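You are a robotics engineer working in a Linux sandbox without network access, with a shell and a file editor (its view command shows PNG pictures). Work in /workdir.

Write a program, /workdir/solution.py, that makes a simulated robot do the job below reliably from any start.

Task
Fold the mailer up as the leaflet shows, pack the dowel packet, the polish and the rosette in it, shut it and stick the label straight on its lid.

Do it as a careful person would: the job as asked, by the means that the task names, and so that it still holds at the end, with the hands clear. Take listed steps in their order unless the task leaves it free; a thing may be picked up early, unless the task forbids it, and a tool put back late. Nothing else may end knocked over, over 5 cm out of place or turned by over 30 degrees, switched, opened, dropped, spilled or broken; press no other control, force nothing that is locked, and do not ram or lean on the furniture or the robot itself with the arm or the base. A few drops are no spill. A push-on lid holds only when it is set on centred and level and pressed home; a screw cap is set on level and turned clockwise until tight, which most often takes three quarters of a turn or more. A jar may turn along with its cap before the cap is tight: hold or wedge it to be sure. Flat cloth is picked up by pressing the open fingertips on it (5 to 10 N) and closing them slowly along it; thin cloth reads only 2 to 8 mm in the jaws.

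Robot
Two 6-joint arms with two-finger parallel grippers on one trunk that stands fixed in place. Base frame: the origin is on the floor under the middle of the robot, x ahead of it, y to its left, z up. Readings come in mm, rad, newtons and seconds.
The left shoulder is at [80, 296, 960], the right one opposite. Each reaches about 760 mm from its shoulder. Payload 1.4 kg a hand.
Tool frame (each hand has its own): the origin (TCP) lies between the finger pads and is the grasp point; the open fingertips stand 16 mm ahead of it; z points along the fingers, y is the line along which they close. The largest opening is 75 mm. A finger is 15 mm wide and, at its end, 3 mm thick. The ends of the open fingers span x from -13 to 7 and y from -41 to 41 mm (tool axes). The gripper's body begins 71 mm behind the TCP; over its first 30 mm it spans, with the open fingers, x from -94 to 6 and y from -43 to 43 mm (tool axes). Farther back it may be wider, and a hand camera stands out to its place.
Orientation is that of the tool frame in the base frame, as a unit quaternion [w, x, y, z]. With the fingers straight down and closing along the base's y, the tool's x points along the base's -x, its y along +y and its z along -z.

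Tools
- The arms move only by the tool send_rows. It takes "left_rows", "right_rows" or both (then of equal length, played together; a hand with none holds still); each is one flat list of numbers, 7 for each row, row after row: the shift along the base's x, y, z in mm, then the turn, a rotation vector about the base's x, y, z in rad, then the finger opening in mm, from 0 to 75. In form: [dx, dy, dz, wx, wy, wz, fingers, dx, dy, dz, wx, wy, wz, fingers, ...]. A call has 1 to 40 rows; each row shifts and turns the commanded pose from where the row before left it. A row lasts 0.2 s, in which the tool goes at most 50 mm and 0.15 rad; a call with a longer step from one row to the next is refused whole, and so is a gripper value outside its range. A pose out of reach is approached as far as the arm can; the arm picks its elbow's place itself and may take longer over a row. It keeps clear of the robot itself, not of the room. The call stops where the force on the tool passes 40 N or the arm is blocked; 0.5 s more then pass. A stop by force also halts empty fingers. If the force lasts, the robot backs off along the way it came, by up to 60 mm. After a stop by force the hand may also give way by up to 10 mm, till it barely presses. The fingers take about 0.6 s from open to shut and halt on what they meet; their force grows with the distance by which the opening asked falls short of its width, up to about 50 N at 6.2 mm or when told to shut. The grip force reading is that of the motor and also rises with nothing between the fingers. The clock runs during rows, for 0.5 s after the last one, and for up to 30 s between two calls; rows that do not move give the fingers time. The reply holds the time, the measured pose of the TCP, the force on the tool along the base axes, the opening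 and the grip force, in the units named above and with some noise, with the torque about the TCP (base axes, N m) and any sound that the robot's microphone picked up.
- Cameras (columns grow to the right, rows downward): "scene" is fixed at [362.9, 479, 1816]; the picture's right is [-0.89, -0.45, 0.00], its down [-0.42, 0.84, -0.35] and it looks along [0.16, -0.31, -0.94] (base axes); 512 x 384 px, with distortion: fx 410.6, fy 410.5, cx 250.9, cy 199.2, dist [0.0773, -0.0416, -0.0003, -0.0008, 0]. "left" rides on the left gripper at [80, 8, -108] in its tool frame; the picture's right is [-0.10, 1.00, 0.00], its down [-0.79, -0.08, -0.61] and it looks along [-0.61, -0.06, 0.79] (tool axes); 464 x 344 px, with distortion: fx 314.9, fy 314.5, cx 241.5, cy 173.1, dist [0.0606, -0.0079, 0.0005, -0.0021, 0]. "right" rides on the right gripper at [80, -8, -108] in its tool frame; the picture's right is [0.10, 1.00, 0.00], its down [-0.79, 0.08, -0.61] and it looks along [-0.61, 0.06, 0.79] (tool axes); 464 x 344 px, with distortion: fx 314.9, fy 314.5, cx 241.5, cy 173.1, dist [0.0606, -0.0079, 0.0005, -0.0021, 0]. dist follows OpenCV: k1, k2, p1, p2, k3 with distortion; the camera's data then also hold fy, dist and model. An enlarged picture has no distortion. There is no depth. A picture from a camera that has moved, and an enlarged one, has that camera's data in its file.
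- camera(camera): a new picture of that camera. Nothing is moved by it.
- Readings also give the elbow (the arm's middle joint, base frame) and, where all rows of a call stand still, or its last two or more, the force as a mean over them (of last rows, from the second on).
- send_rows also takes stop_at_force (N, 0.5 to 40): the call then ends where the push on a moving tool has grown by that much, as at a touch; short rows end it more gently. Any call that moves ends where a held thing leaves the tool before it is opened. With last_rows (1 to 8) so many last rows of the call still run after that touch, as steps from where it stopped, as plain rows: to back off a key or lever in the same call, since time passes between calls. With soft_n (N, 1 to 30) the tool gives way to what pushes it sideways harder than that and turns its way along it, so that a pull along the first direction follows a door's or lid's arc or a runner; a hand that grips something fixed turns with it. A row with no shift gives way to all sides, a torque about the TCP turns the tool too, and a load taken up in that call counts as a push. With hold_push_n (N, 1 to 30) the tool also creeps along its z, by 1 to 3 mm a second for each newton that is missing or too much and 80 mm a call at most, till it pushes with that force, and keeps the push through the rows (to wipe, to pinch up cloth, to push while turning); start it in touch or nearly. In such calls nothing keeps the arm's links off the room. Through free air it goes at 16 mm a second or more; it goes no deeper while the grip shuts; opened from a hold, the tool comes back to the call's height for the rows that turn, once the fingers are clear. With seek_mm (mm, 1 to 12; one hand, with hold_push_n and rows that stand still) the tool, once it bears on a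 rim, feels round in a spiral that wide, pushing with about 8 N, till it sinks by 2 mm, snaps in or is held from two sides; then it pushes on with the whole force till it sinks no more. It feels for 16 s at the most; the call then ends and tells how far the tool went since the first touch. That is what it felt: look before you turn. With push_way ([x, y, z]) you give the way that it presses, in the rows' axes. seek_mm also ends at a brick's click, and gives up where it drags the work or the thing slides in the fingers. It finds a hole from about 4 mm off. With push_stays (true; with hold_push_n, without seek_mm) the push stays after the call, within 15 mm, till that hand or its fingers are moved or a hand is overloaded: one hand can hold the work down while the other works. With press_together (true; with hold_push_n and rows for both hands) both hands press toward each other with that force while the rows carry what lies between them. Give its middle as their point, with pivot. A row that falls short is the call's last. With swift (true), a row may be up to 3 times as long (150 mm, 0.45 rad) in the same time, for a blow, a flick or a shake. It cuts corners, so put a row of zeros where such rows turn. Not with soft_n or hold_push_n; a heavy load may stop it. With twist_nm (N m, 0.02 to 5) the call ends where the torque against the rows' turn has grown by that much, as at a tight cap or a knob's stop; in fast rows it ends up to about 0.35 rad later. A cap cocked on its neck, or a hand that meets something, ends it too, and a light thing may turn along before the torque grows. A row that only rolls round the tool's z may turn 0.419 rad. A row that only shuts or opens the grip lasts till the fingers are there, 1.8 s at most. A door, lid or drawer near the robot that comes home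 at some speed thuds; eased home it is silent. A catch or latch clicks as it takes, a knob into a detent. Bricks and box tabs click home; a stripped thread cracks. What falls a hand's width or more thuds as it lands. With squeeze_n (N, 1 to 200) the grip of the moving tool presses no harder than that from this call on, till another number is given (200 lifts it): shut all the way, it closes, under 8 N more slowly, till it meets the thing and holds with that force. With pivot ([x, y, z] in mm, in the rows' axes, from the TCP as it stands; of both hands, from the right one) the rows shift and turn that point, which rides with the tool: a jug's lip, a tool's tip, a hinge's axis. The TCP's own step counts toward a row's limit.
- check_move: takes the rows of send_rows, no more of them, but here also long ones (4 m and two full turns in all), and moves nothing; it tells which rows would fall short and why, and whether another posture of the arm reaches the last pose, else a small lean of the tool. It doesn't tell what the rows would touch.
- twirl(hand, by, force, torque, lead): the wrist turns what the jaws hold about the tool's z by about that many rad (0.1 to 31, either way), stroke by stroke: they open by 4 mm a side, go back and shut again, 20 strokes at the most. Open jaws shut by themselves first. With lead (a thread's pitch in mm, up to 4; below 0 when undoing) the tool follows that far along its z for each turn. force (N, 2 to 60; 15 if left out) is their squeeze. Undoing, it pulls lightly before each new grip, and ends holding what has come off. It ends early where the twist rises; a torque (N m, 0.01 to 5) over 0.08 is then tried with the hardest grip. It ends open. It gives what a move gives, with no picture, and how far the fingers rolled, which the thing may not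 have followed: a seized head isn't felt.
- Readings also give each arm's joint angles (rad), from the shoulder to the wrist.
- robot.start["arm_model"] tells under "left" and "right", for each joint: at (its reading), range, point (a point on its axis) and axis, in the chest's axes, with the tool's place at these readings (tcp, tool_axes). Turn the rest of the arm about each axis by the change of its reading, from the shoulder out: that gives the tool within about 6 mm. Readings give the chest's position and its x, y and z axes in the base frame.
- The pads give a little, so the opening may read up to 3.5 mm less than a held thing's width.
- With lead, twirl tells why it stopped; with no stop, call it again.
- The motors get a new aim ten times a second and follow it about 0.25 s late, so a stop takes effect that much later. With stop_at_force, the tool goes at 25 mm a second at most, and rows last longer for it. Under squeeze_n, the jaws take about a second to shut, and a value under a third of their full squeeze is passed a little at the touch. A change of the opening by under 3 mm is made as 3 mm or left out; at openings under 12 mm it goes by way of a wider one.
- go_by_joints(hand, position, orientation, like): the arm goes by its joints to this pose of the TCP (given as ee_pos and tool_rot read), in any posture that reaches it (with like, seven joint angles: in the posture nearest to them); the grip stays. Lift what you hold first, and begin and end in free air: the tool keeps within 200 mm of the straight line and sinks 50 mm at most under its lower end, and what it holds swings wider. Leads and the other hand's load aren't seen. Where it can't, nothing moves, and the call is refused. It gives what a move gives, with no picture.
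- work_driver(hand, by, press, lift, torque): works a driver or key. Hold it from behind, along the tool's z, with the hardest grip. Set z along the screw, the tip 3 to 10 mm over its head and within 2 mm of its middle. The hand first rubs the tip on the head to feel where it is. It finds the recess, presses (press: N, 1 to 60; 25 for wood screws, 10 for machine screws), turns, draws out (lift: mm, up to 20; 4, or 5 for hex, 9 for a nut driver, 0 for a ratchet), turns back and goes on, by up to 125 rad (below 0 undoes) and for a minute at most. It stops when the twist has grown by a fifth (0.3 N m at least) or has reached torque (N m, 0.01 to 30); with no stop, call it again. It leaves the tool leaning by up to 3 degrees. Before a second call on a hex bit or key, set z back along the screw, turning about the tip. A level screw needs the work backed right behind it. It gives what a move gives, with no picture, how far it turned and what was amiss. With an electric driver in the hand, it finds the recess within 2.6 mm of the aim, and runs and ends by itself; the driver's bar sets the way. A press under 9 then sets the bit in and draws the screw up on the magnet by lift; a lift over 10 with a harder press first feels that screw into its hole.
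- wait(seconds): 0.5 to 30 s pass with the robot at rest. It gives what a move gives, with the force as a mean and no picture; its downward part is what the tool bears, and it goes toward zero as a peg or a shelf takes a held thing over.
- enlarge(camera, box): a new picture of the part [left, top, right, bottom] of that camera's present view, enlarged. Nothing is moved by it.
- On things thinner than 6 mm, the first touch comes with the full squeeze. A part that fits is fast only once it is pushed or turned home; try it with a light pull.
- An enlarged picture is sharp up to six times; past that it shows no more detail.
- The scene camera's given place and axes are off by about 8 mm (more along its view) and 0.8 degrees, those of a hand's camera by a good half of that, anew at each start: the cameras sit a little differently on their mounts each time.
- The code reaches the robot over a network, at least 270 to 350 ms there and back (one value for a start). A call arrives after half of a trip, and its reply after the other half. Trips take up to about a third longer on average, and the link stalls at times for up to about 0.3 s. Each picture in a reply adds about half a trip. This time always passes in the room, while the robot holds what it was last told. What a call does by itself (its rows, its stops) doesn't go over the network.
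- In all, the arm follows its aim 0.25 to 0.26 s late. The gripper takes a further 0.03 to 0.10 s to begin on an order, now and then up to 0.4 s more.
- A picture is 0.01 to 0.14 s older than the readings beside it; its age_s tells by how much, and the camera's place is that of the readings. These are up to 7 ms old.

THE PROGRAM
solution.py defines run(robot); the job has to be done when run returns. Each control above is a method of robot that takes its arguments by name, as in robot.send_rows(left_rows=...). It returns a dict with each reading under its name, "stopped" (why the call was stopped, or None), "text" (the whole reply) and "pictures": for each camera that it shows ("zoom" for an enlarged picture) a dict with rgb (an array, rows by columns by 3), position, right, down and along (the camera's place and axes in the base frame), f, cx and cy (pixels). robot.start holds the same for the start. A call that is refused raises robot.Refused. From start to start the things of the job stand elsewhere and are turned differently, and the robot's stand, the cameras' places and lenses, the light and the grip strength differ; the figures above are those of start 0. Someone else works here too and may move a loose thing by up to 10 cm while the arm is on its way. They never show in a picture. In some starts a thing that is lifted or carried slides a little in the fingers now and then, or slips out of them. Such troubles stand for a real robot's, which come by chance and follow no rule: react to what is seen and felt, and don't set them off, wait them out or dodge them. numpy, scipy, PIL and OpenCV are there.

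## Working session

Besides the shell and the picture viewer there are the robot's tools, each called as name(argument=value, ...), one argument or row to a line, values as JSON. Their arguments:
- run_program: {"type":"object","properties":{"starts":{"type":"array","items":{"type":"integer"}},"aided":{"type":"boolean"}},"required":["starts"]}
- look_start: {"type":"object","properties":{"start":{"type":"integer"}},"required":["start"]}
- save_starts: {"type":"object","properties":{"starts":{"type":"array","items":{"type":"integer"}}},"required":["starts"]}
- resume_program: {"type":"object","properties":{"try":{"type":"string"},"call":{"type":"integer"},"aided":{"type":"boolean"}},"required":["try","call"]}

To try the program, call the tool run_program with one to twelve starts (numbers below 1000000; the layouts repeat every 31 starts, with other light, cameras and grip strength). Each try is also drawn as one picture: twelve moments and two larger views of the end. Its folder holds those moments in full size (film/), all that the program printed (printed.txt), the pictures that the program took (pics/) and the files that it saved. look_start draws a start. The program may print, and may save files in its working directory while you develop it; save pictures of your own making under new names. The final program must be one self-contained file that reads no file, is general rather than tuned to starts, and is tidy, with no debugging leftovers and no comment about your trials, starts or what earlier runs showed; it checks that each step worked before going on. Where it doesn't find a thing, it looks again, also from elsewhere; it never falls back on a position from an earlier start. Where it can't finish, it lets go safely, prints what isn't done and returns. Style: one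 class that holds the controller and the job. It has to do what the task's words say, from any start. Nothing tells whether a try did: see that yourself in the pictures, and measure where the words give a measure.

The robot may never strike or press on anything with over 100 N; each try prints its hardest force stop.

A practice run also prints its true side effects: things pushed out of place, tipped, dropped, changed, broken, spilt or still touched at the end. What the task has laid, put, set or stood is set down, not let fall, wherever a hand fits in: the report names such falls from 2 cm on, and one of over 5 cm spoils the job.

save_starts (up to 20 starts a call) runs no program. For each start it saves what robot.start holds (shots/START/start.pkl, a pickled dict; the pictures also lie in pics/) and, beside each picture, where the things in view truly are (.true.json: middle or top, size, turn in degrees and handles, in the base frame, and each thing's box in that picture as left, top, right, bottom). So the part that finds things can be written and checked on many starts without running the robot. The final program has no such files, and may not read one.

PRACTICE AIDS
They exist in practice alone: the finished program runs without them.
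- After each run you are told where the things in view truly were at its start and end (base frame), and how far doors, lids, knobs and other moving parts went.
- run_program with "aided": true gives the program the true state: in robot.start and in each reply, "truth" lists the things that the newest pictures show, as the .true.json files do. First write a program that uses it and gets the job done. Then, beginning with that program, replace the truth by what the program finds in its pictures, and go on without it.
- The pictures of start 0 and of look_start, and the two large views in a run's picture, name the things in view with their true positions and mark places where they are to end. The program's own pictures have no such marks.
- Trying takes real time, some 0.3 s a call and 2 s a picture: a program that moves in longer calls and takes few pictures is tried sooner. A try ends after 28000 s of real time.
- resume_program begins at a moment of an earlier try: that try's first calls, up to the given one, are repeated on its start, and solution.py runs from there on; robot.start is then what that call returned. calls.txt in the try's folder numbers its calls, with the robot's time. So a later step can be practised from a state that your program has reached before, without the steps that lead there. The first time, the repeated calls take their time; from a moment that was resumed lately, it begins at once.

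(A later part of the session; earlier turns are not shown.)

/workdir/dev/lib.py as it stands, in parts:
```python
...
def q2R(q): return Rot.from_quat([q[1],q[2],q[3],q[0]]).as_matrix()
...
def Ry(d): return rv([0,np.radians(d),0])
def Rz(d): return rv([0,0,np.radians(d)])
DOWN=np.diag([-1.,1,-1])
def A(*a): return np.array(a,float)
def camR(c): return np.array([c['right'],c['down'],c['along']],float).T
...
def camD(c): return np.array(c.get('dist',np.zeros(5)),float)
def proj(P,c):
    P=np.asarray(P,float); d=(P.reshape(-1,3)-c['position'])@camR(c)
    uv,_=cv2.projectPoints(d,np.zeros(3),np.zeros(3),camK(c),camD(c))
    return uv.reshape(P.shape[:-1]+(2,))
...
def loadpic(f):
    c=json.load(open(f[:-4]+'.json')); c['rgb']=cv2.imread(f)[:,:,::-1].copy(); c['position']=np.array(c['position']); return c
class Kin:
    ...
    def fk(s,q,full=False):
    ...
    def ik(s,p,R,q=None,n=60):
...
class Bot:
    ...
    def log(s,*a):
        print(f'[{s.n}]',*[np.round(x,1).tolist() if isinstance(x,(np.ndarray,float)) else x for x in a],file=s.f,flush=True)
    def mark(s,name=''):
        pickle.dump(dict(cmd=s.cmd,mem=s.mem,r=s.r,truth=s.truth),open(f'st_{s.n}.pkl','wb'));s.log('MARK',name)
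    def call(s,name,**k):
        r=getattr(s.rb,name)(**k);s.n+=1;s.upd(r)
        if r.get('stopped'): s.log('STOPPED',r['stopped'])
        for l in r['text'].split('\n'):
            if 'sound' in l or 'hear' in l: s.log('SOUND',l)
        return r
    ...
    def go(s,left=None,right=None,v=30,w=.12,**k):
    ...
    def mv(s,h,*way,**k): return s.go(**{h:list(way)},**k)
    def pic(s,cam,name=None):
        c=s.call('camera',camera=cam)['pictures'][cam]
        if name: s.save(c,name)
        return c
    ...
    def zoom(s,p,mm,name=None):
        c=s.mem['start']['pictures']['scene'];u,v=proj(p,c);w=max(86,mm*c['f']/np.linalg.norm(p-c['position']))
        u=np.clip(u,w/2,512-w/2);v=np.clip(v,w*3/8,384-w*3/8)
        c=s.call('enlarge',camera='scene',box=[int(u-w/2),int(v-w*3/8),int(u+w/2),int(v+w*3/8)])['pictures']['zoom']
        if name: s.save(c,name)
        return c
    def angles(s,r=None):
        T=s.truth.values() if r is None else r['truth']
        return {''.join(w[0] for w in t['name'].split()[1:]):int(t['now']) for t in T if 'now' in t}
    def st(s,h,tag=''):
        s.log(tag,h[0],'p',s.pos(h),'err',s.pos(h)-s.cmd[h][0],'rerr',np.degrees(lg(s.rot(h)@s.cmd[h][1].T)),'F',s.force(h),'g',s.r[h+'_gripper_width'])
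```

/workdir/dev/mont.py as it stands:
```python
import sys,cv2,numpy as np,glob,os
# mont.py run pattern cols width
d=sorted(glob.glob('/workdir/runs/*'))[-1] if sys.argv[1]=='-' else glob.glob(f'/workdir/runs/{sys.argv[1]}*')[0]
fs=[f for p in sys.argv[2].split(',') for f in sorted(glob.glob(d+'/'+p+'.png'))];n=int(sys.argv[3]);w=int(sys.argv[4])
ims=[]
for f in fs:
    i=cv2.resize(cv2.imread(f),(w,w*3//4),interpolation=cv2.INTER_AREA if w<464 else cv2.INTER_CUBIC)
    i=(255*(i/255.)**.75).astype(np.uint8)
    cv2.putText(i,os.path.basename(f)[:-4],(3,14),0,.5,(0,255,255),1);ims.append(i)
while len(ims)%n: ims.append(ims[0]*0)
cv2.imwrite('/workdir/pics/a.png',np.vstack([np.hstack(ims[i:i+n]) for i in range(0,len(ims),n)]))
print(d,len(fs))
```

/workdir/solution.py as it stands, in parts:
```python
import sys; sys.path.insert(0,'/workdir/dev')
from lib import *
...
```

View /workdir/pics/a.png

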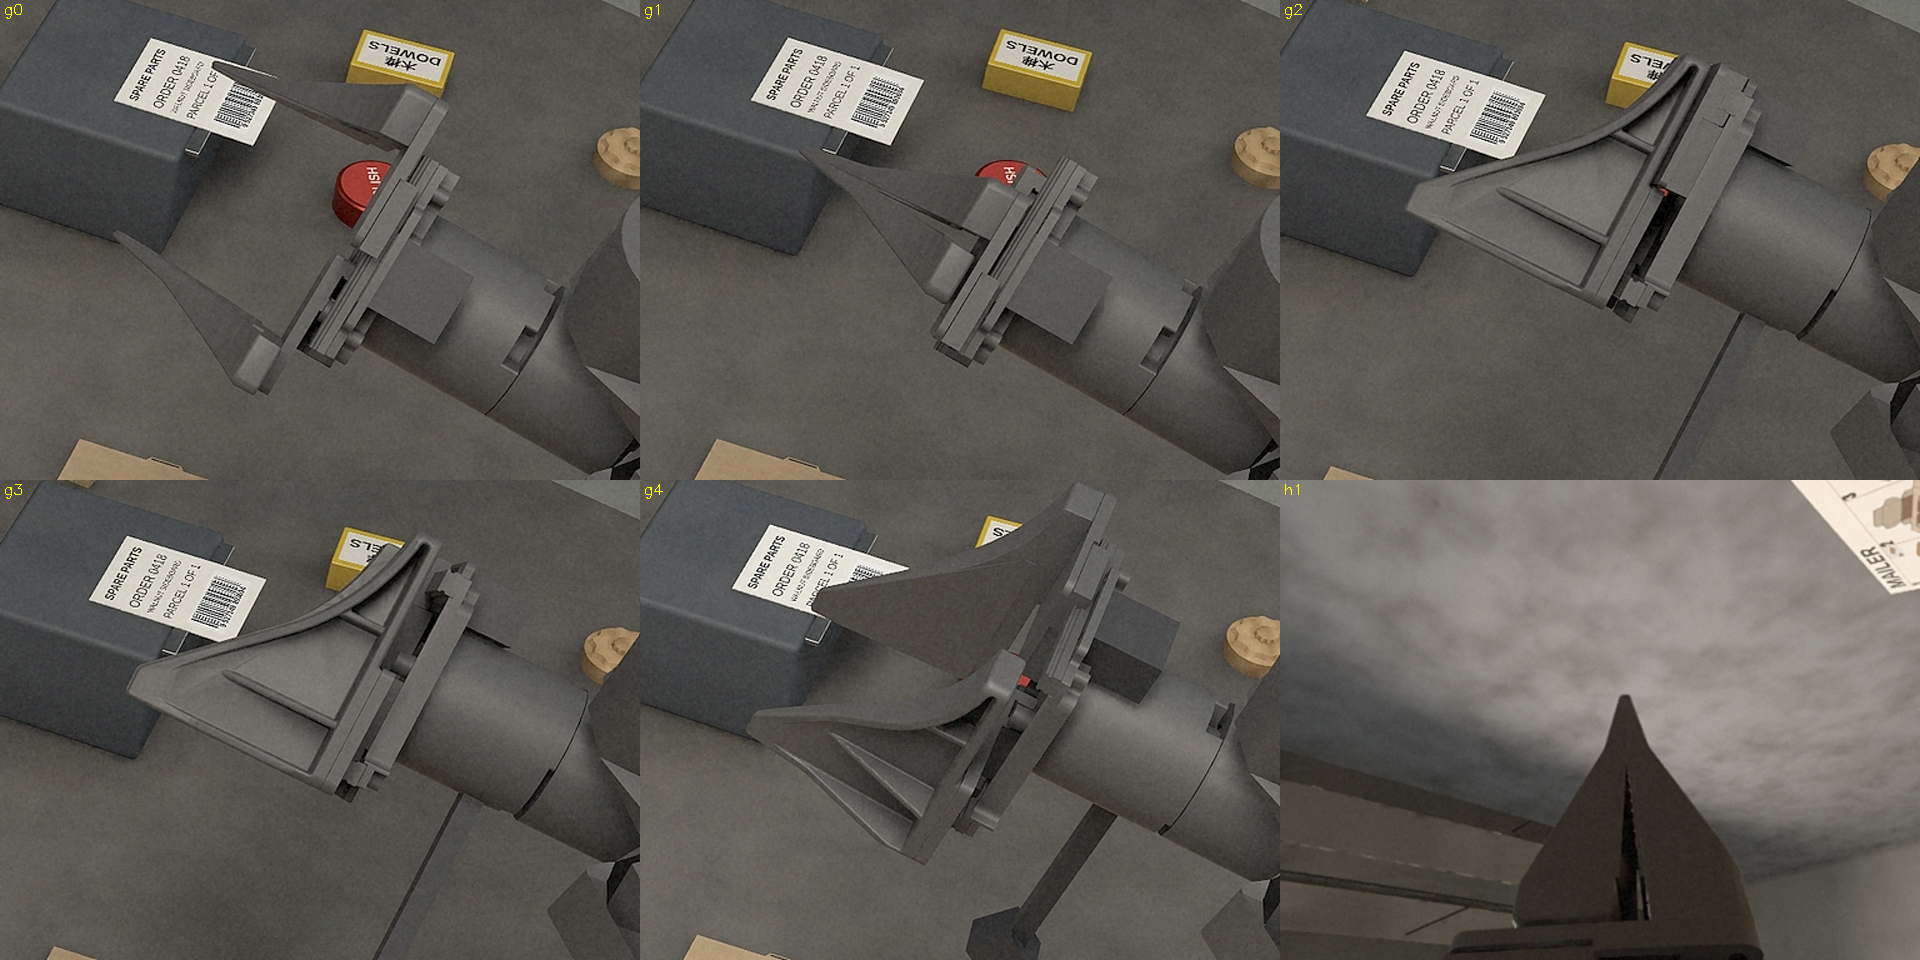

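```bash
cd /workdir; cat > dev/rect.py <<'E'
import sys; sys.path.insert(0,'/workdir/dev')
from lib import *
def rect(c,o,ax,ay,xr,yr,s):
    X,Y=np.meshgrid(np.arange(xr[0],xr[1],1/s),np.arange(yr[1],yr[0],-1/s))
    P=o+X[...,None]*ax+Y[...,None]*ay
    d=(P-c['position'])@camR(c);x=d[...,0]/d[...,2];y=d[...,1]/d[...,2];k=camD(c);r2=x*x+y*y;m=1+k[0]*r2+k[1]*r2*r2
    u=c['f']*(x*m+2*k[2]*x*y+k[3]*(r2+2*x*x))+c['cx'];v=c.get('fy',c['f'])*(y*m+k[2]*(r2+2*y*y)+2*k[3]*x*y)+c['cy']
    return cv2.remap(c['rgb'],u.astype('f4'),v.astype('f4'),cv2.INTER_CUBIC)
def grid(im,xr,yr,s,st=10):
    im=im.copy();o=im.copy()
    for x in range(int(np.ceil(xr[0]/st))*st,xr[1],st):
        cv2.line(o,(int((x-xr[0])*s),0),(int((x-xr[0])*s),im.shape[0]),(0,255,255) if x%50==0 else (0,120,255),1)
    for y in range(int(np.ceil(yr[0]/st))*st,yr[1],st):
        cv2.line(o,(0,int((yr[1]-y)*s)),(im.shape[1],int((yr[1]-y)*s)),(0,255,255) if y%50==0 else (0,120,255),1)
    im=cv2.addWeighted(im,.7,o,.3,0)
    for x in range(int(np.ceil(xr[0]/50))*50,xr[1],50): cv2.putText(im,str(x),(int((x-xr[0])*s),12),0,.45,(255,255,0),1)
    for y in range(int(np.ceil(yr[0]/50))*50,yr[1],50): cv2.putText(im,str(y),(0,int((yr[1]-y)*s)),0,.45,(255,255,0),1)
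    return im
E
python3 - <<'E'
import sys; sys.path.insert(0,'/workdir/dev')
from rect import *
d='/workdir/runs/005_start6/'
out=[]
for n,ax in (('g2',0),('g1',1),('g0',1)):
    c=loadpic(d+n+'.png');R=q2R(c['read']['left_tool_rot']);p=np.array(c['read']['left_ee_pos'])
    xr=(-115,35) if ax==0 else (-75,75)
    im=rect(c,p,R[:,ax],-R[:,2],xr,(-30,150),4);im=(255*(im/255.)**.6).astype('u1')
    out.append(grid(im,xr,(-30,150),4))
cv2.imwrite('/workdir/pics/a.png',np.hstack(out)[:,:,::-1])
# blank mosaic
c0=A(479,314,743);R=Rz(-74);xr=(-220,220);yr=(-120,265);s=3.5
acc=0;W=0
for i in range(7):
    c=loadpic(d+f'b{i}.png');im=rect(c,c0,R[:,0],R[:,1],xr,yr,s).astype('f4');c['rgb']=np.full_like(c['rgb'],255);w=(rect(c,c0,R[:,0],R[:,1],xr,yr,s)==255).astype('f4')
    acc=acc+im*w;W=W+w
im=(acc/np.maximum(W,1)).astype('u1');cv2.imwrite('/workdir/pics/blank_raw.png',im[:,:,::-1])
cv2.imwrite('/workdir/pics/b.png',grid(im,xr,yr,s)[:,:,::-1])
E
```

```text
(no output)
```

View /workdir/pics/a.png

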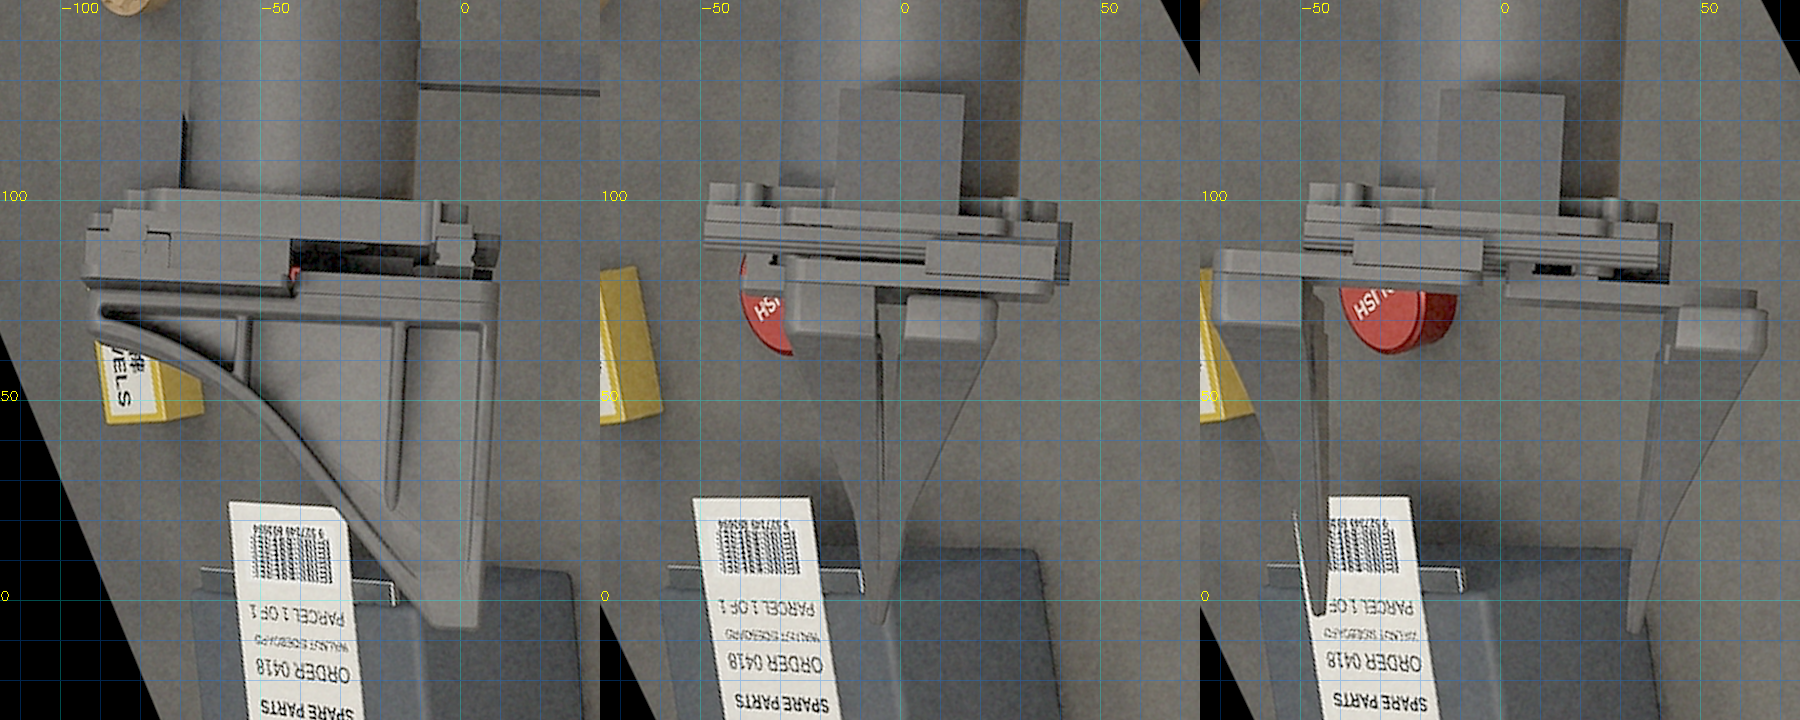

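View /workdir/pics/b.png

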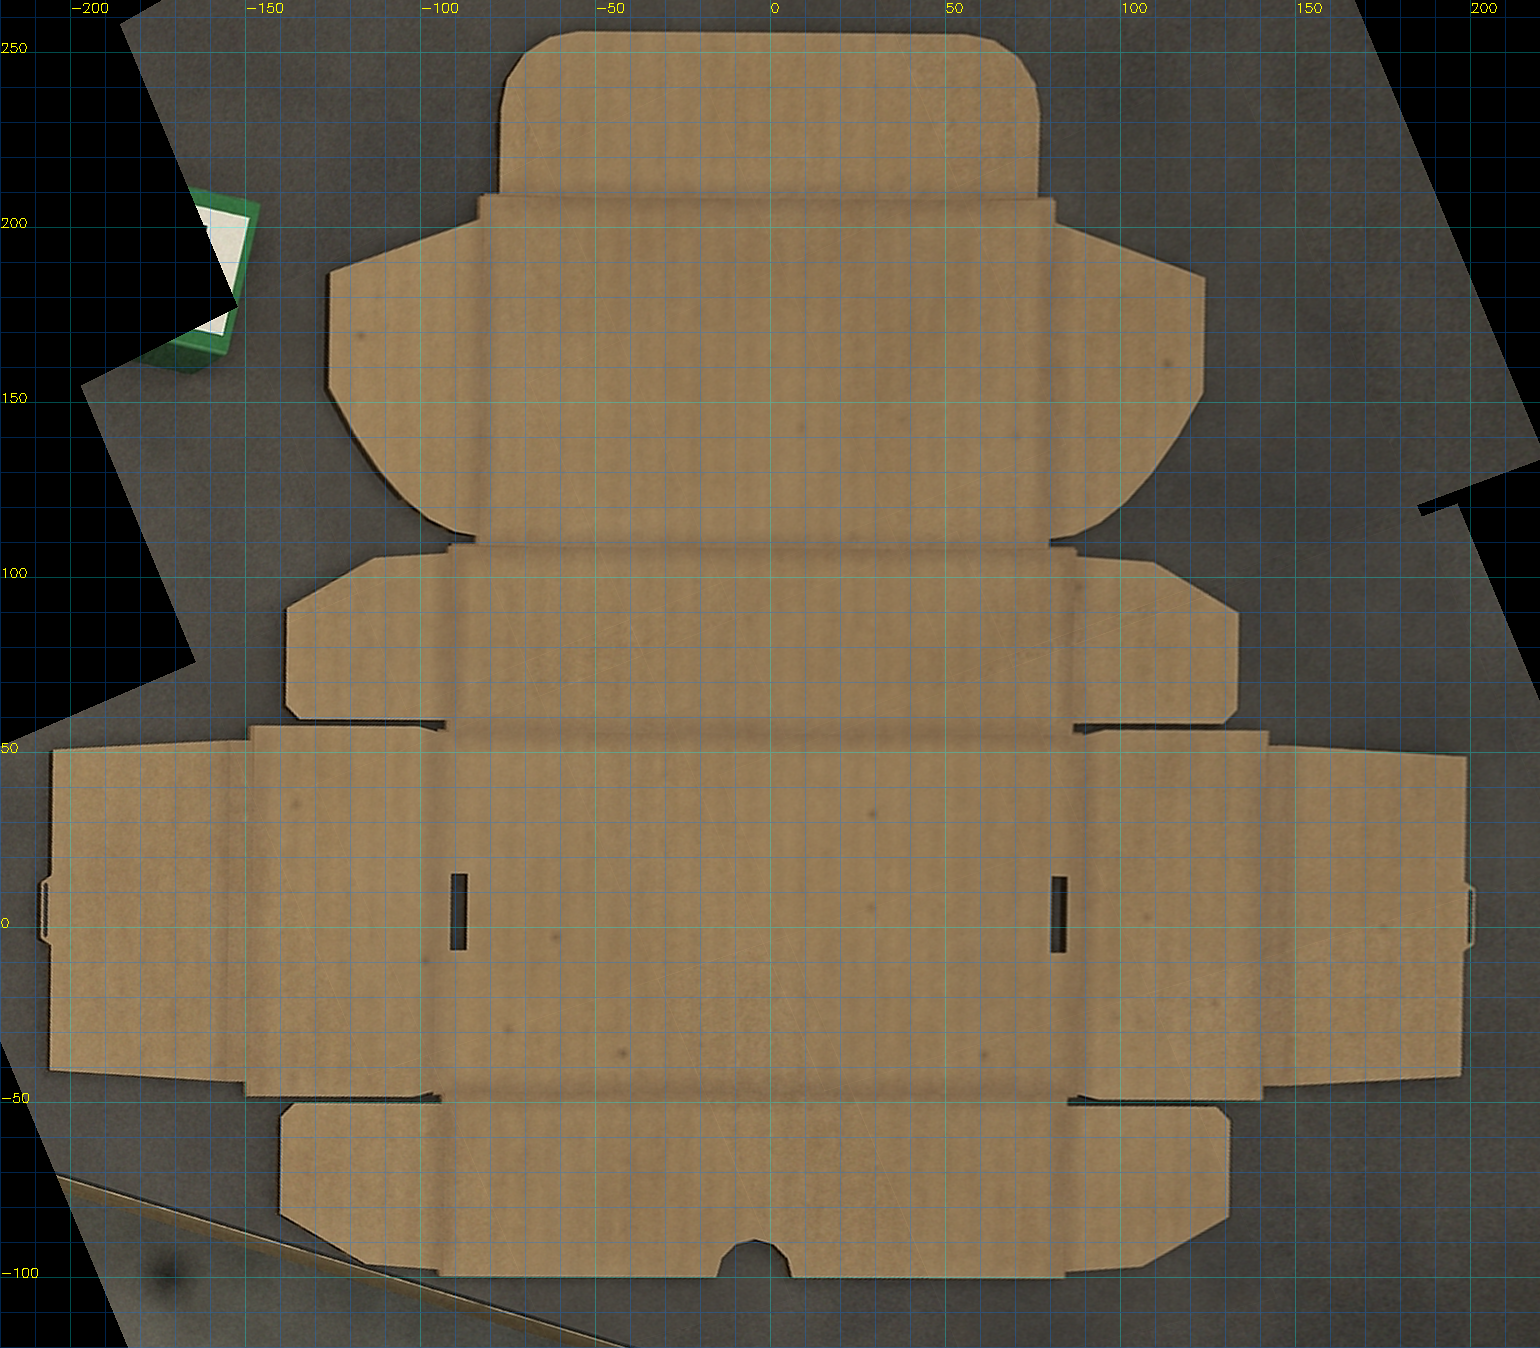

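```bash
cd /workdir; cat > solution.py <<'E'
import sys; sys.path.insert(0,'/workdir/dev')
from lib import *
def run(robot):
    b=Bot(robot)
    c=np.array(b.truth['mailer']['centre'])*[1,1,0]+[0,0,740];M=Rz(b.truth['mailer inside']['yaw'])
    D=Rz(90)@DOWN   # in M: camera side to the front
    def W(p,R,g=None,n=1):
        R=M@R;return (c+M@A(*p)-16*R[:,2],R,g,n)
    def snap(n,p=(-90,0,20)):
        b.zoom(c+M@A(*p),330,n);b.log(n,b.angles())
    RH=Ry(35)@D
    b.go(right=[W((30,0,120),RH,0),W((10,0,30),RH,0)],left=[W((-230,0,100),Ry(-25)@D,0),W((-230,0,30),Ry(-25)@D,0)])
    b.st('right');b.st('left')
    for z in (10,0,-10,-20):
        b.go(right=[W((10,0,z),RH,0,3)],left=[W((-230,0,max(z,-8)),Ry(-25)@D,0,3)]);b.st('right');b.st('left')
    b.pic('left','h0');snap('s0');b.mark()
    for i,p in enumerate([(-205,0,-6),(-190,0,-4),(-185,0,10),(-175,0,25),(-150,0,40),(-120,0,50)]):
        b.go(left=[W(p,Ry(-25)@D,0,4)]);b.st('left');snap(f's{i+1}')
        if i in(1,3):b.pic('left',f'h{i}')
    b.go(left=[W((-220,0,100),Ry(-25)@D,0,4)]);snap('s7')
E
```

```text
(no output)
```

run_program(
  starts=[13],
  aided=true,
)

```text
start 13: the program ran to its end; ended at 26 s after 23 calls; force stops 0; side effects: none; picture: runs/006_start13/film.png
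truly, at the start (base frame, mm): mailer middle [466.0, 158.0, 741.0], turned -70.0 degrees; dowel packet middle [433.0, -241.0, 750.0], turned -160.0 degrees; mailer inside top [470.0, 159.0, 743.0], turned -70.0 degrees; polish middle [593.0, -209.0, 749.0], turned 19.0 degrees; rosette middle [488.0, -105.0, 749.0], turned 6.0 degrees; label middle [689.0, 54.0, 815.0], turned -92.0 degrees; mailer left inner wall middle [405.0, 326.0, 741.0], turned to -0.0 degrees (shut 90.0, open 0.0); mailer left wall top middle [415.0, 299.0, 741.0], turned to -0.0 degrees (shut 90.0, open 0.0); mailer left front ear middle [356.0, 237.0, 741.0], turned to -0.0 degrees (shut 90.0, open 0.0); mailer left outer wall middle [425.0, 271.0, 741.0], turned to -0.0 degrees (shut 90.0, open 0.0); mailer left back ear middle [500.0, 289.0, 741.0], turned to 0.0 degrees (shut 90.0, open 0.0); hinge packet middle [555.0, 635.0, 749.0], turned -98.0 degrees; glide packet middle [600.0, 540.0, 750.0], turned -86.0 degrees; mailer left lid wing middle [578.0, 305.0, 741.0], turned to 0.0 degrees (shut 90.0, open 0.0); mailer front wall middle [393.0, 131.0, 741.0], turned to 0.0 degrees (shut 90.0, open 0.0)
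truly, at the end (base frame, mm): mailer middle [465.0, 139.0, 742.0], turned -67.0 degrees; dowel packet middle [433.0, -241.0, 750.0], turned -160.0 degrees; mailer inside top [469.0, 141.0, 743.0], turned -67.0 degrees; polish middle [593.0, -209.0, 749.0], turned 19.0 degrees; label middle [689.0, 54.0, 815.0], turned -92.0 degrees; mailer right front ear middle [439.0, 6.0, 742.0], turned to 0.0 degrees (shut 90.0, open 0.0); mailer right outer wall middle [512.0, 29.0, 742.0], turned to 0.0 degrees (shut 90.0, open 0.0); mailer left inner wall middle [394.0, 304.0, 742.0], turned to 0.0 degrees (shut 90.0, open 0.0); mailer right wall top middle [524.0, 2.0, 742.0], turned to 0.0 degrees (shut 90.0, open 0.0); mailer right inner wall middle [536.0, -25.0, 742.0], turned to 0.0 degrees (shut 90.0, open 0.0); mailer front wall middle [394.0, 109.0, 742.0], turned to 0.0 degrees (shut 90.0, open 0.0); mailer left wall top middle [406.0, 277.0, 742.0], turned to 0.0 degrees (shut 90.0, open 0.0); mailer left outer wall middle [418.0, 250.0, 742.0], turned to -0.0 degrees (shut 90.0, open 0.0); mailer right back ear middle [580.0, 66.0, 742.0], turned to 0.0 degrees (shut 90.0, open 0.0); mailer left back ear middle [491.0, 273.0, 742.0], turned to 0.0 degrees (shut 90.0, open 0.0); mailer left front ear middle [350.0, 212.0, 742.0], turned to 0.0 degrees (shut 90.0, open 0.0)
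truly, parts that move: mailer left inner wall turns from 90 (shut) to 0 (open) degrees: -0 at the start, -0 to -0 on the way, 0 at the end; mailer left wall top turns from 90 (shut) to 0 (open) degrees: -0 at the start, -0 to -0 on the way, 0 at the end; mailer left front ear turns from 90 (shut) to 0 (open) degrees: -0 at the start, -0 to -0 on the way, 0 at the end; mailer left outer wall turns from 90 (shut) to 0 (open) degrees: -0 at the start, -0 to -0 on the way, -0 at the end; mailer left back ear turns from 90 (shut) to 0 (open) degrees: 0 at the start, 0 to 0 on the way, 0 at the end; mailer left lid wing turns from 90 (shut) to 0 (open) degrees: 0 at the start, 0 to 0 on the way, 0 at the end; mailer front wall turns from 90 (shut) to 0 (open) degrees: 0 at the start, 0 to 0 on the way, 0 at the end; mailer right front ear turns from 90 (shut) to 0 (open) degrees: -0 at the start, -0 to -0 on the way, 0 at the end
```

```bash
cd /workdir; cat $(ls -d runs/*|tail -1)/log.txt; python3 dev/mont.py - 's?,h?' 4 480
```

```text
[1]  r p [451.1, 25.9, 890.6] err [-21.5, -114.1, 107.5] rerr [-5.5, -3.2, -3.0] F [-1.3, -1.4, -1.0] g 0.0
[1]  l p [386.3, 387.3, 790.9] err [1.3, 6.8, 6.4] rerr [1.6, -0.7, -0.1] F [-0.7, 0.9, 0.7] g 0.0
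[2]  r p [440.6, 21.3, 850.7] err [-32.0, -118.7, 87.6] rerr [-7.8, 1.2, -2.7] F [2.9, 2.1, -1.6] g 0.0
[2]  l p [387.5, 388.0, 773.1] err [2.5, 7.5, 8.6] rerr [1.7, -0.7, -0.1] F [0.1, -0.6, 0.8] g 0.0
[3]  r p [441.4, 21.6, 842.8] err [-31.2, -118.4, 89.7] rerr [-7.5, 0.5, -2.9] F [4.3, 1.7, 0.3] g 0.0
[3]  l p [388.1, 388.1, 762.5] err [3.1, 7.6, 8.0] rerr [1.7, -0.7, -0.1] F [-0.9, 0.0, 0.5] g 0.0
[4]  r p [441.0, 21.6, 832.0] err [-31.6, -118.4, 88.9] rerr [-7.6, 0.6, -2.8] F [2.7, 2.0, -0.6] g 0.0
[4]  l p [388.9, 388.2, 754.6] err [3.9, 7.7, 8.1] rerr [1.7, -1.0, -0.1] F [0.1, 1.2, 0.9] g 0.0
[5]  r p [443.0, 22.8, 827.8] err [-29.6, -117.2, 94.7] rerr [-7.2, 0.1, -2.9] F [2.4, 1.8, 0.3] g 0.0
[5]  l p [389.1, 388.2, 754.4] err [4.1, 7.7, 7.9] rerr [1.7, -1.0, -0.1] F [-0.5, 0.7, 0.4] g 0.0
[7] s0 {'liw': 0, 'lwt': 0, 'lfe': 0, 'low': 0, 'lbe': 0, 'llw': 0, 'fw': 0, 'rfe': 0, 'row': 0, 'rwt': 0, 'riw': 0}
[7] MARK 
[8]  l p [391.2, 378.9, 753.2] err [-2.4, 21.9, 4.7] rerr [2.6, 0.3, 0.9] F [-1.7, 8.2, 7.2] g 0.0
[9] s1 {'liw': 0, 'lwt': 0, 'lfe': 0, 'low': 0, 'lbe': 0, 'llw': 0, 'fw': 0, 'rfe': 0, 'row': 0, 'rwt': 0, 'riw': 0}
[10]  l p [400.2, 348.9, 754.3] err [1.5, 6.0, 3.8] rerr [1.4, -0.2, -0.7] F [0.6, 0.4, 0.1] g 0.0
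[11] s2 {'liw': 0, 'lwt': 0, 'lfe': 0, 'low': 0, 'lbe': 0, 'llw': 0, 'fw': 0, 'rfe': 0, 'row': 0, 'rwt': 0, 'riw': 0}
[13]  l p [399.4, 345.6, 755.5] err [-1.0, 7.4, -9.0] rerr [1.0, 0.4, -0.1] F [0.2, 2.5, -1.6] g 0.0
[14] s3 {'liw': 0, 'lwt': 0, 'lfe': 0, 'low': 0, 'lbe': 0, 'llw': 0, 'fw': 0, 'rfe': 0, 'row': 0, 'rwt': 0, 'riw': 0}
[15]  l p [400.9, 334.3, 768.8] err [-2.9, 5.5, -10.7] rerr [0.7, 0.7, -0.2] F [1.6, 1.9, -0.8] g 0.0
[16] s4 {'liw': 0, 'lwt': 0, 'lfe': 0, 'low': 0, 'lbe': 0, 'llw': 0, 'fw': 0, 'rfe': 0, 'row': 0, 'rwt': 0, 'riw': 0}
[18]  l p [404.7, 309.8, 781.6] err [-7.7, 4.5, -12.9] rerr [0.3, 1.6, -0.3] F [-0.2, 0.1, -1.8] g 0.0
[19] s5 {'liw': 0, 'lwt': 0, 'lfe': 0, 'low': 0, 'lbe': 0, 'llw': 0, 'fw': 0, 'rfe': 0, 'row': 0, 'rwt': 0, 'riw': 0}
[20]  l p [414.1, 280.8, 790.5] err [-8.5, 3.7, -14.0] rerr [0.1, 1.9, -0.5] F [-0.2, -0.3, -1.9] g 0.0
[21] s6 {'liw': 0, 'lwt': 0, 'lfe': 0, 'low': 0, 'lbe': 0, 'llw': 0, 'fw': 0, 'rfe': 0, 'row': 0, 'rwt': 0, 'riw': 0}
[23] s7 {'liw': 0, 'lwt': 0, 'lfe': 0, 'low': 0, 'lbe': 0, 'llw': 0, 'fw': 0, 'rfe': 0, 'row': 0, 'rwt': 0, 'riw': 0, 'rbe': 0}
/workdir/runs/006_start13 11
```

View /workdir/pics/a.png

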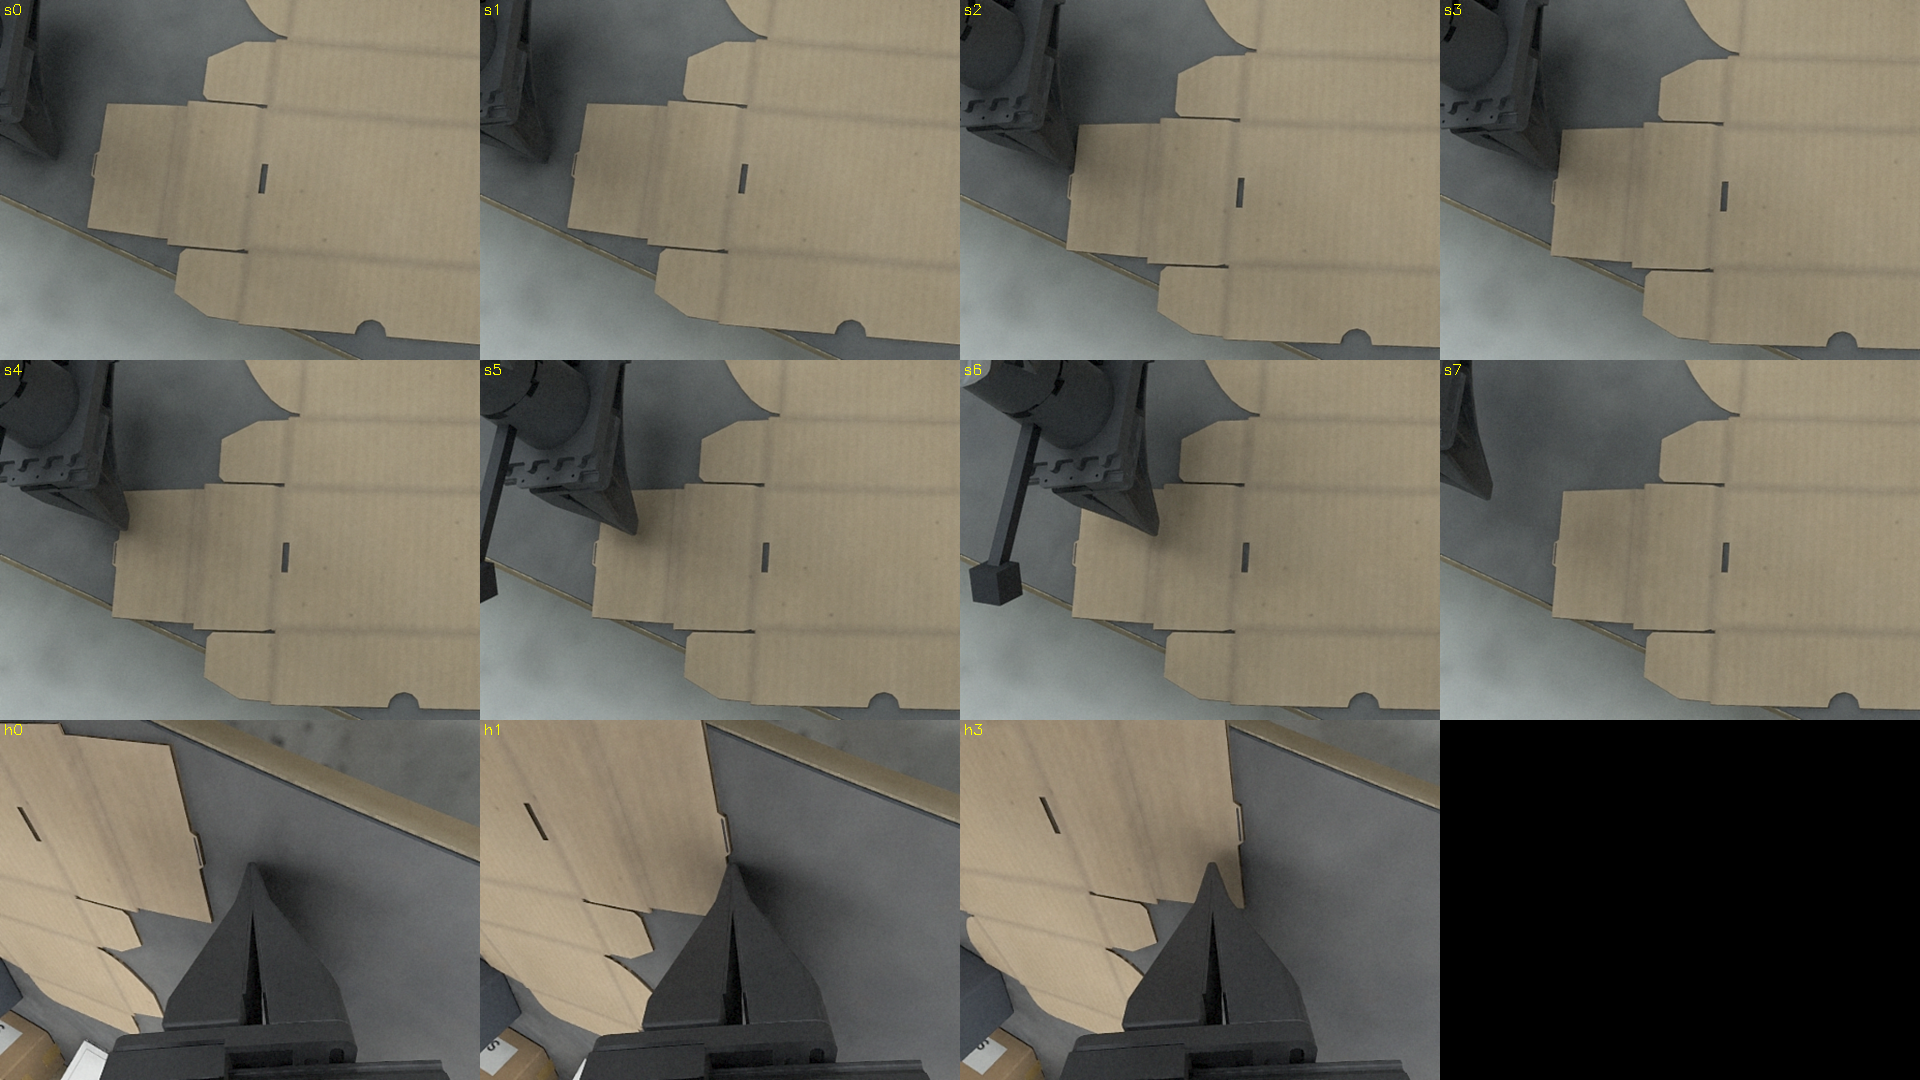

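```bash
cd /workdir; python3 - <<'E'
import sys; sys.path.insert(0,'/workdir/dev')
from rect import *
out=[]
for i in range(31):
    c=loadpic(f'/workdir/shots/{i}/pics/000_scene.png')
    s=.27;xr=(-750,450);yr=(100,1000)
    im=rect(c,A(0,0,740),A(0,-1,0),A(1,0,0),xr,yr,s);im=(255*(im/255.)**.7).astype('u1')
    P=lambda x,y:(int((-y-xr[0])*s),int((yr[1]-x)*s))
    cv2.line(im,P(100,0),P(1000,0),(0,255,255),1);cv2.line(im,P(400,-450),P(400,750),(0,255,255),1)
    for y in(300,-300):cv2.circle(im,P(60,y),int(500*s),(255,0,255),1)
    cv2.putText(im,str(i),(3,14),0,.5,(255,255,0),1);out.append(im)
out=out[:30]
cv2.imwrite('/workdir/pics/a.png',np.vstack([np.hstack(out[i:i+6]) for i in range(0,30,6)])[:,:,::-1])
E
```

```text
(no output)
```

View /workdir/pics/a.png

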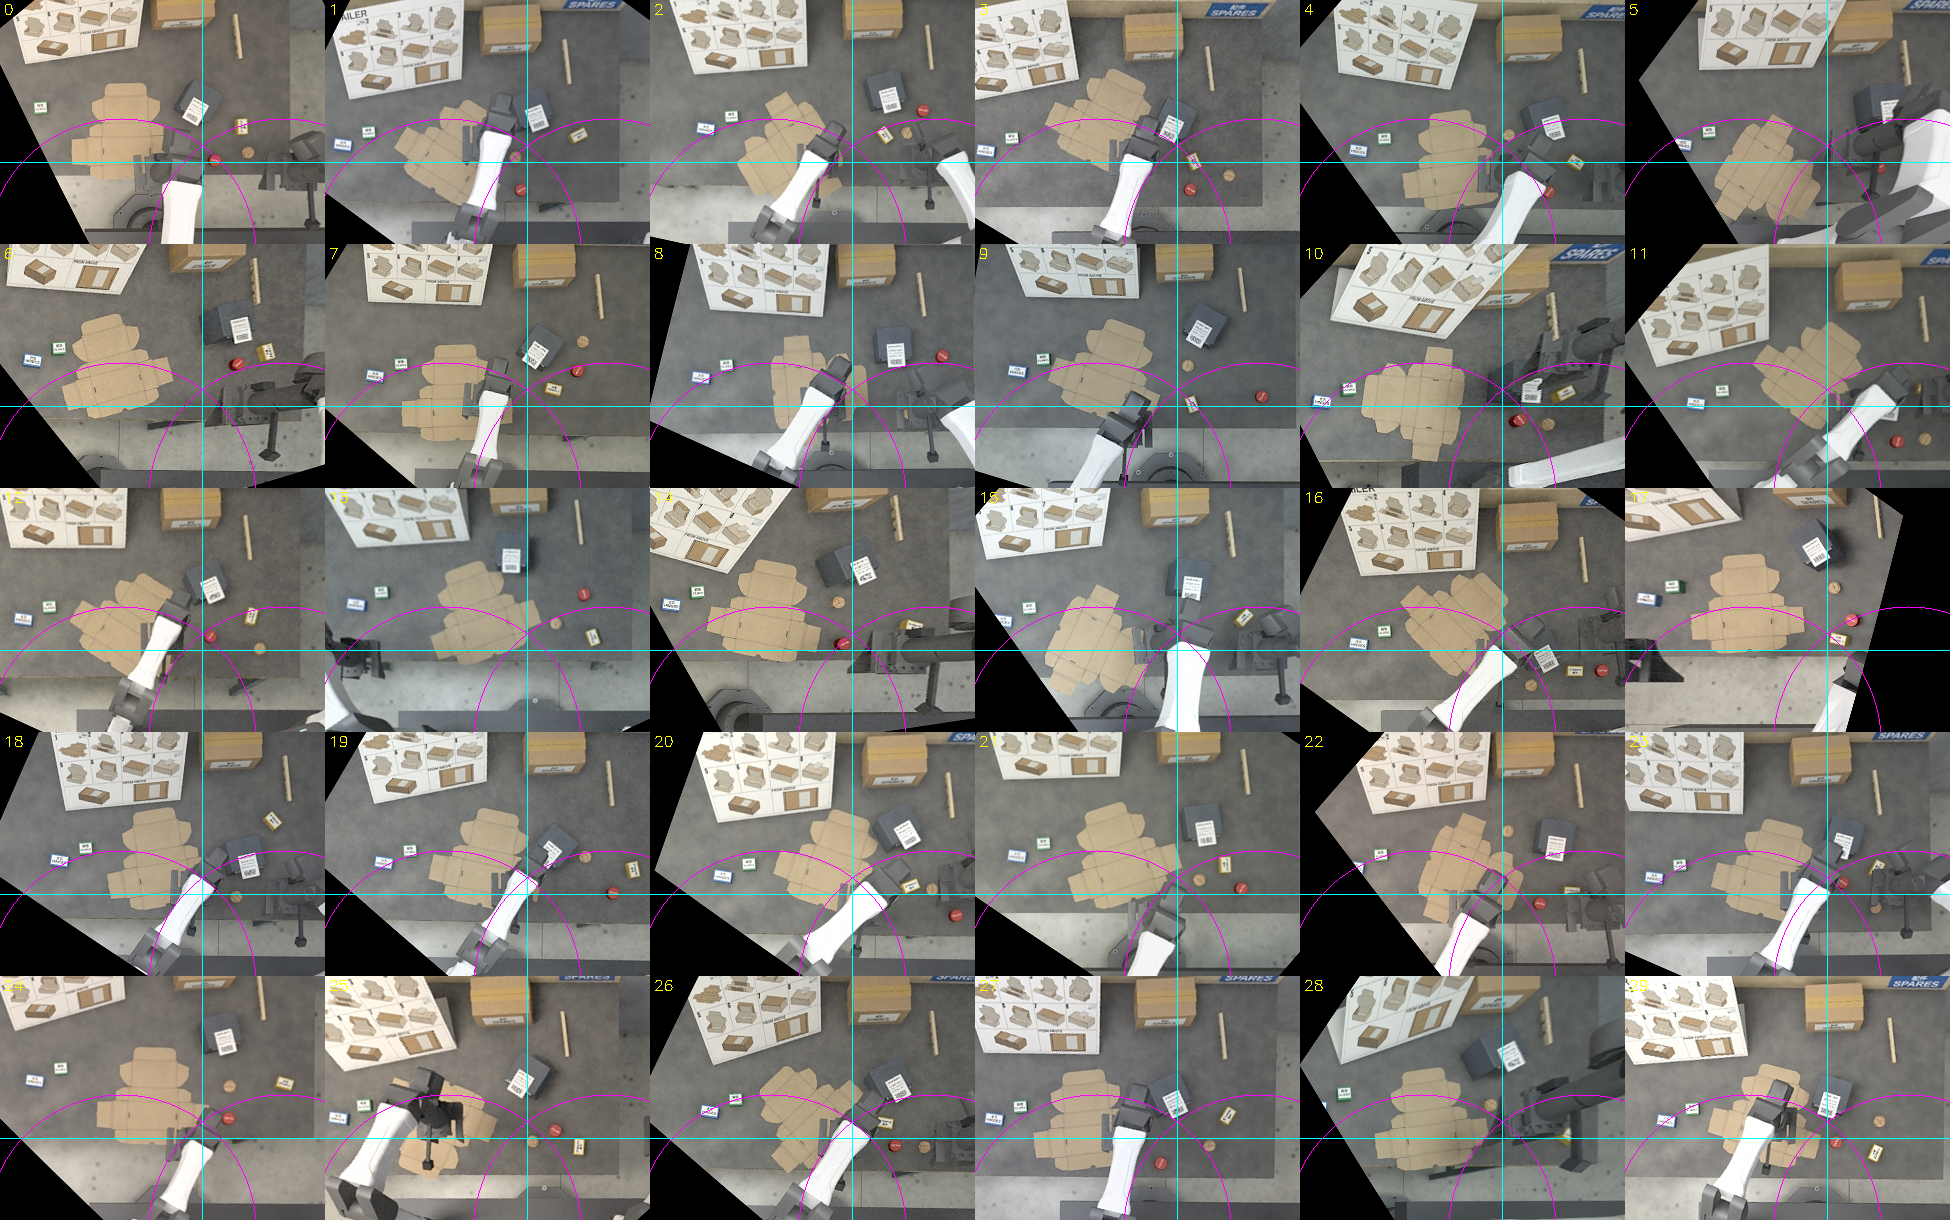

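```bash
cd /workdir; python3 - <<'E'
import re
s=open('dev/lib.py').read()
s=s.replace("""        if r.get('stopped'): s.log""","""        if name=='send_rows':
            with open('data.pkl','ab') as f: pickle.dump(dict(n=s.n,cmd={h:list(v) for h,v in s.cmd.items()},k={a:v for a,v in k.items() if 'rows' not in a},r={a:v for a,v in r.items() if a.startswith(('left_','right_','time','stopped'))}),f)
        if r.get('stopped'): s.log""")
open('dev/lib.py','w').write(s)
E
cat > solution.py <<'E'
import sys; sys.path.insert(0,'/workdir/dev')
from lib import *
def run(robot):
    b=Bot(robot);pickle.dump(robot.start,open('start.pkl','wb'))
    c=np.array(b.truth['mailer']['centre'])*[1,1,0]+[0,0,740];M=Rz(b.truth['mailer inside']['yaw'])
    b.zoom(c+M@A(0,60,0),560,'ball')
    rng=np.random.default_rng(1)
    for h,base in(('left',A(60,300,0)),('right',A(60,-300,0))):
        o='right' if h=='left' else 'left'
        b.mv(o,(A(300,-420 if o=='right' else 520,980),DOWN))
        k=0;kin=b.kin[h]
        while k<(36 if h=='left' else 16):
            tip=c+M@A(rng.uniform(-170,170),rng.uniform(-90,130),rng.uniform(60,170))
            a=rng.uniform(0,360);t=rng.uniform(0,45);R=Rz(a)@Ry(t)@Rz(-a)@Rz(rng.uniform(-150,150))@DOWN
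            q,e=kin.ik(tip-16*R[:,2],R,b.q(h))
            if e>1 or (q<kin.rng[:,0]+.15).any() or (q>kin.rng[:,1]-.15).any() or q[2]<.4: continue
            cam=tip+R@A(80,0,-124);al=R@A(-.61,0,.79)
            if cam[2]<860 or al[2]>-.55 or (tip+R@A(-94,0,-80))[2]<850: continue
            hit=M.T@(cam+al*(740-cam[2])/al[2]-c)
            if abs(hit[0])>150 or not -90<hit[1]<200: continue
            q0=kin.ik(*b.cmd[h][:2],b.q(h))[0];way=[kin.fk(q0+(q-q0)*u) for u in np.linspace(0,1,9)[1:]]
            if min(w[0][2] for w in way)<805: continue
            b.mv(h,*[(p,R_,75 if k%4 else 0) for p,R_ in way],(None,None,None,2));b.st(h);b.pic(h,f'{h[0]}{k:02d}');k+=1
E
```

```text
(no output)
```

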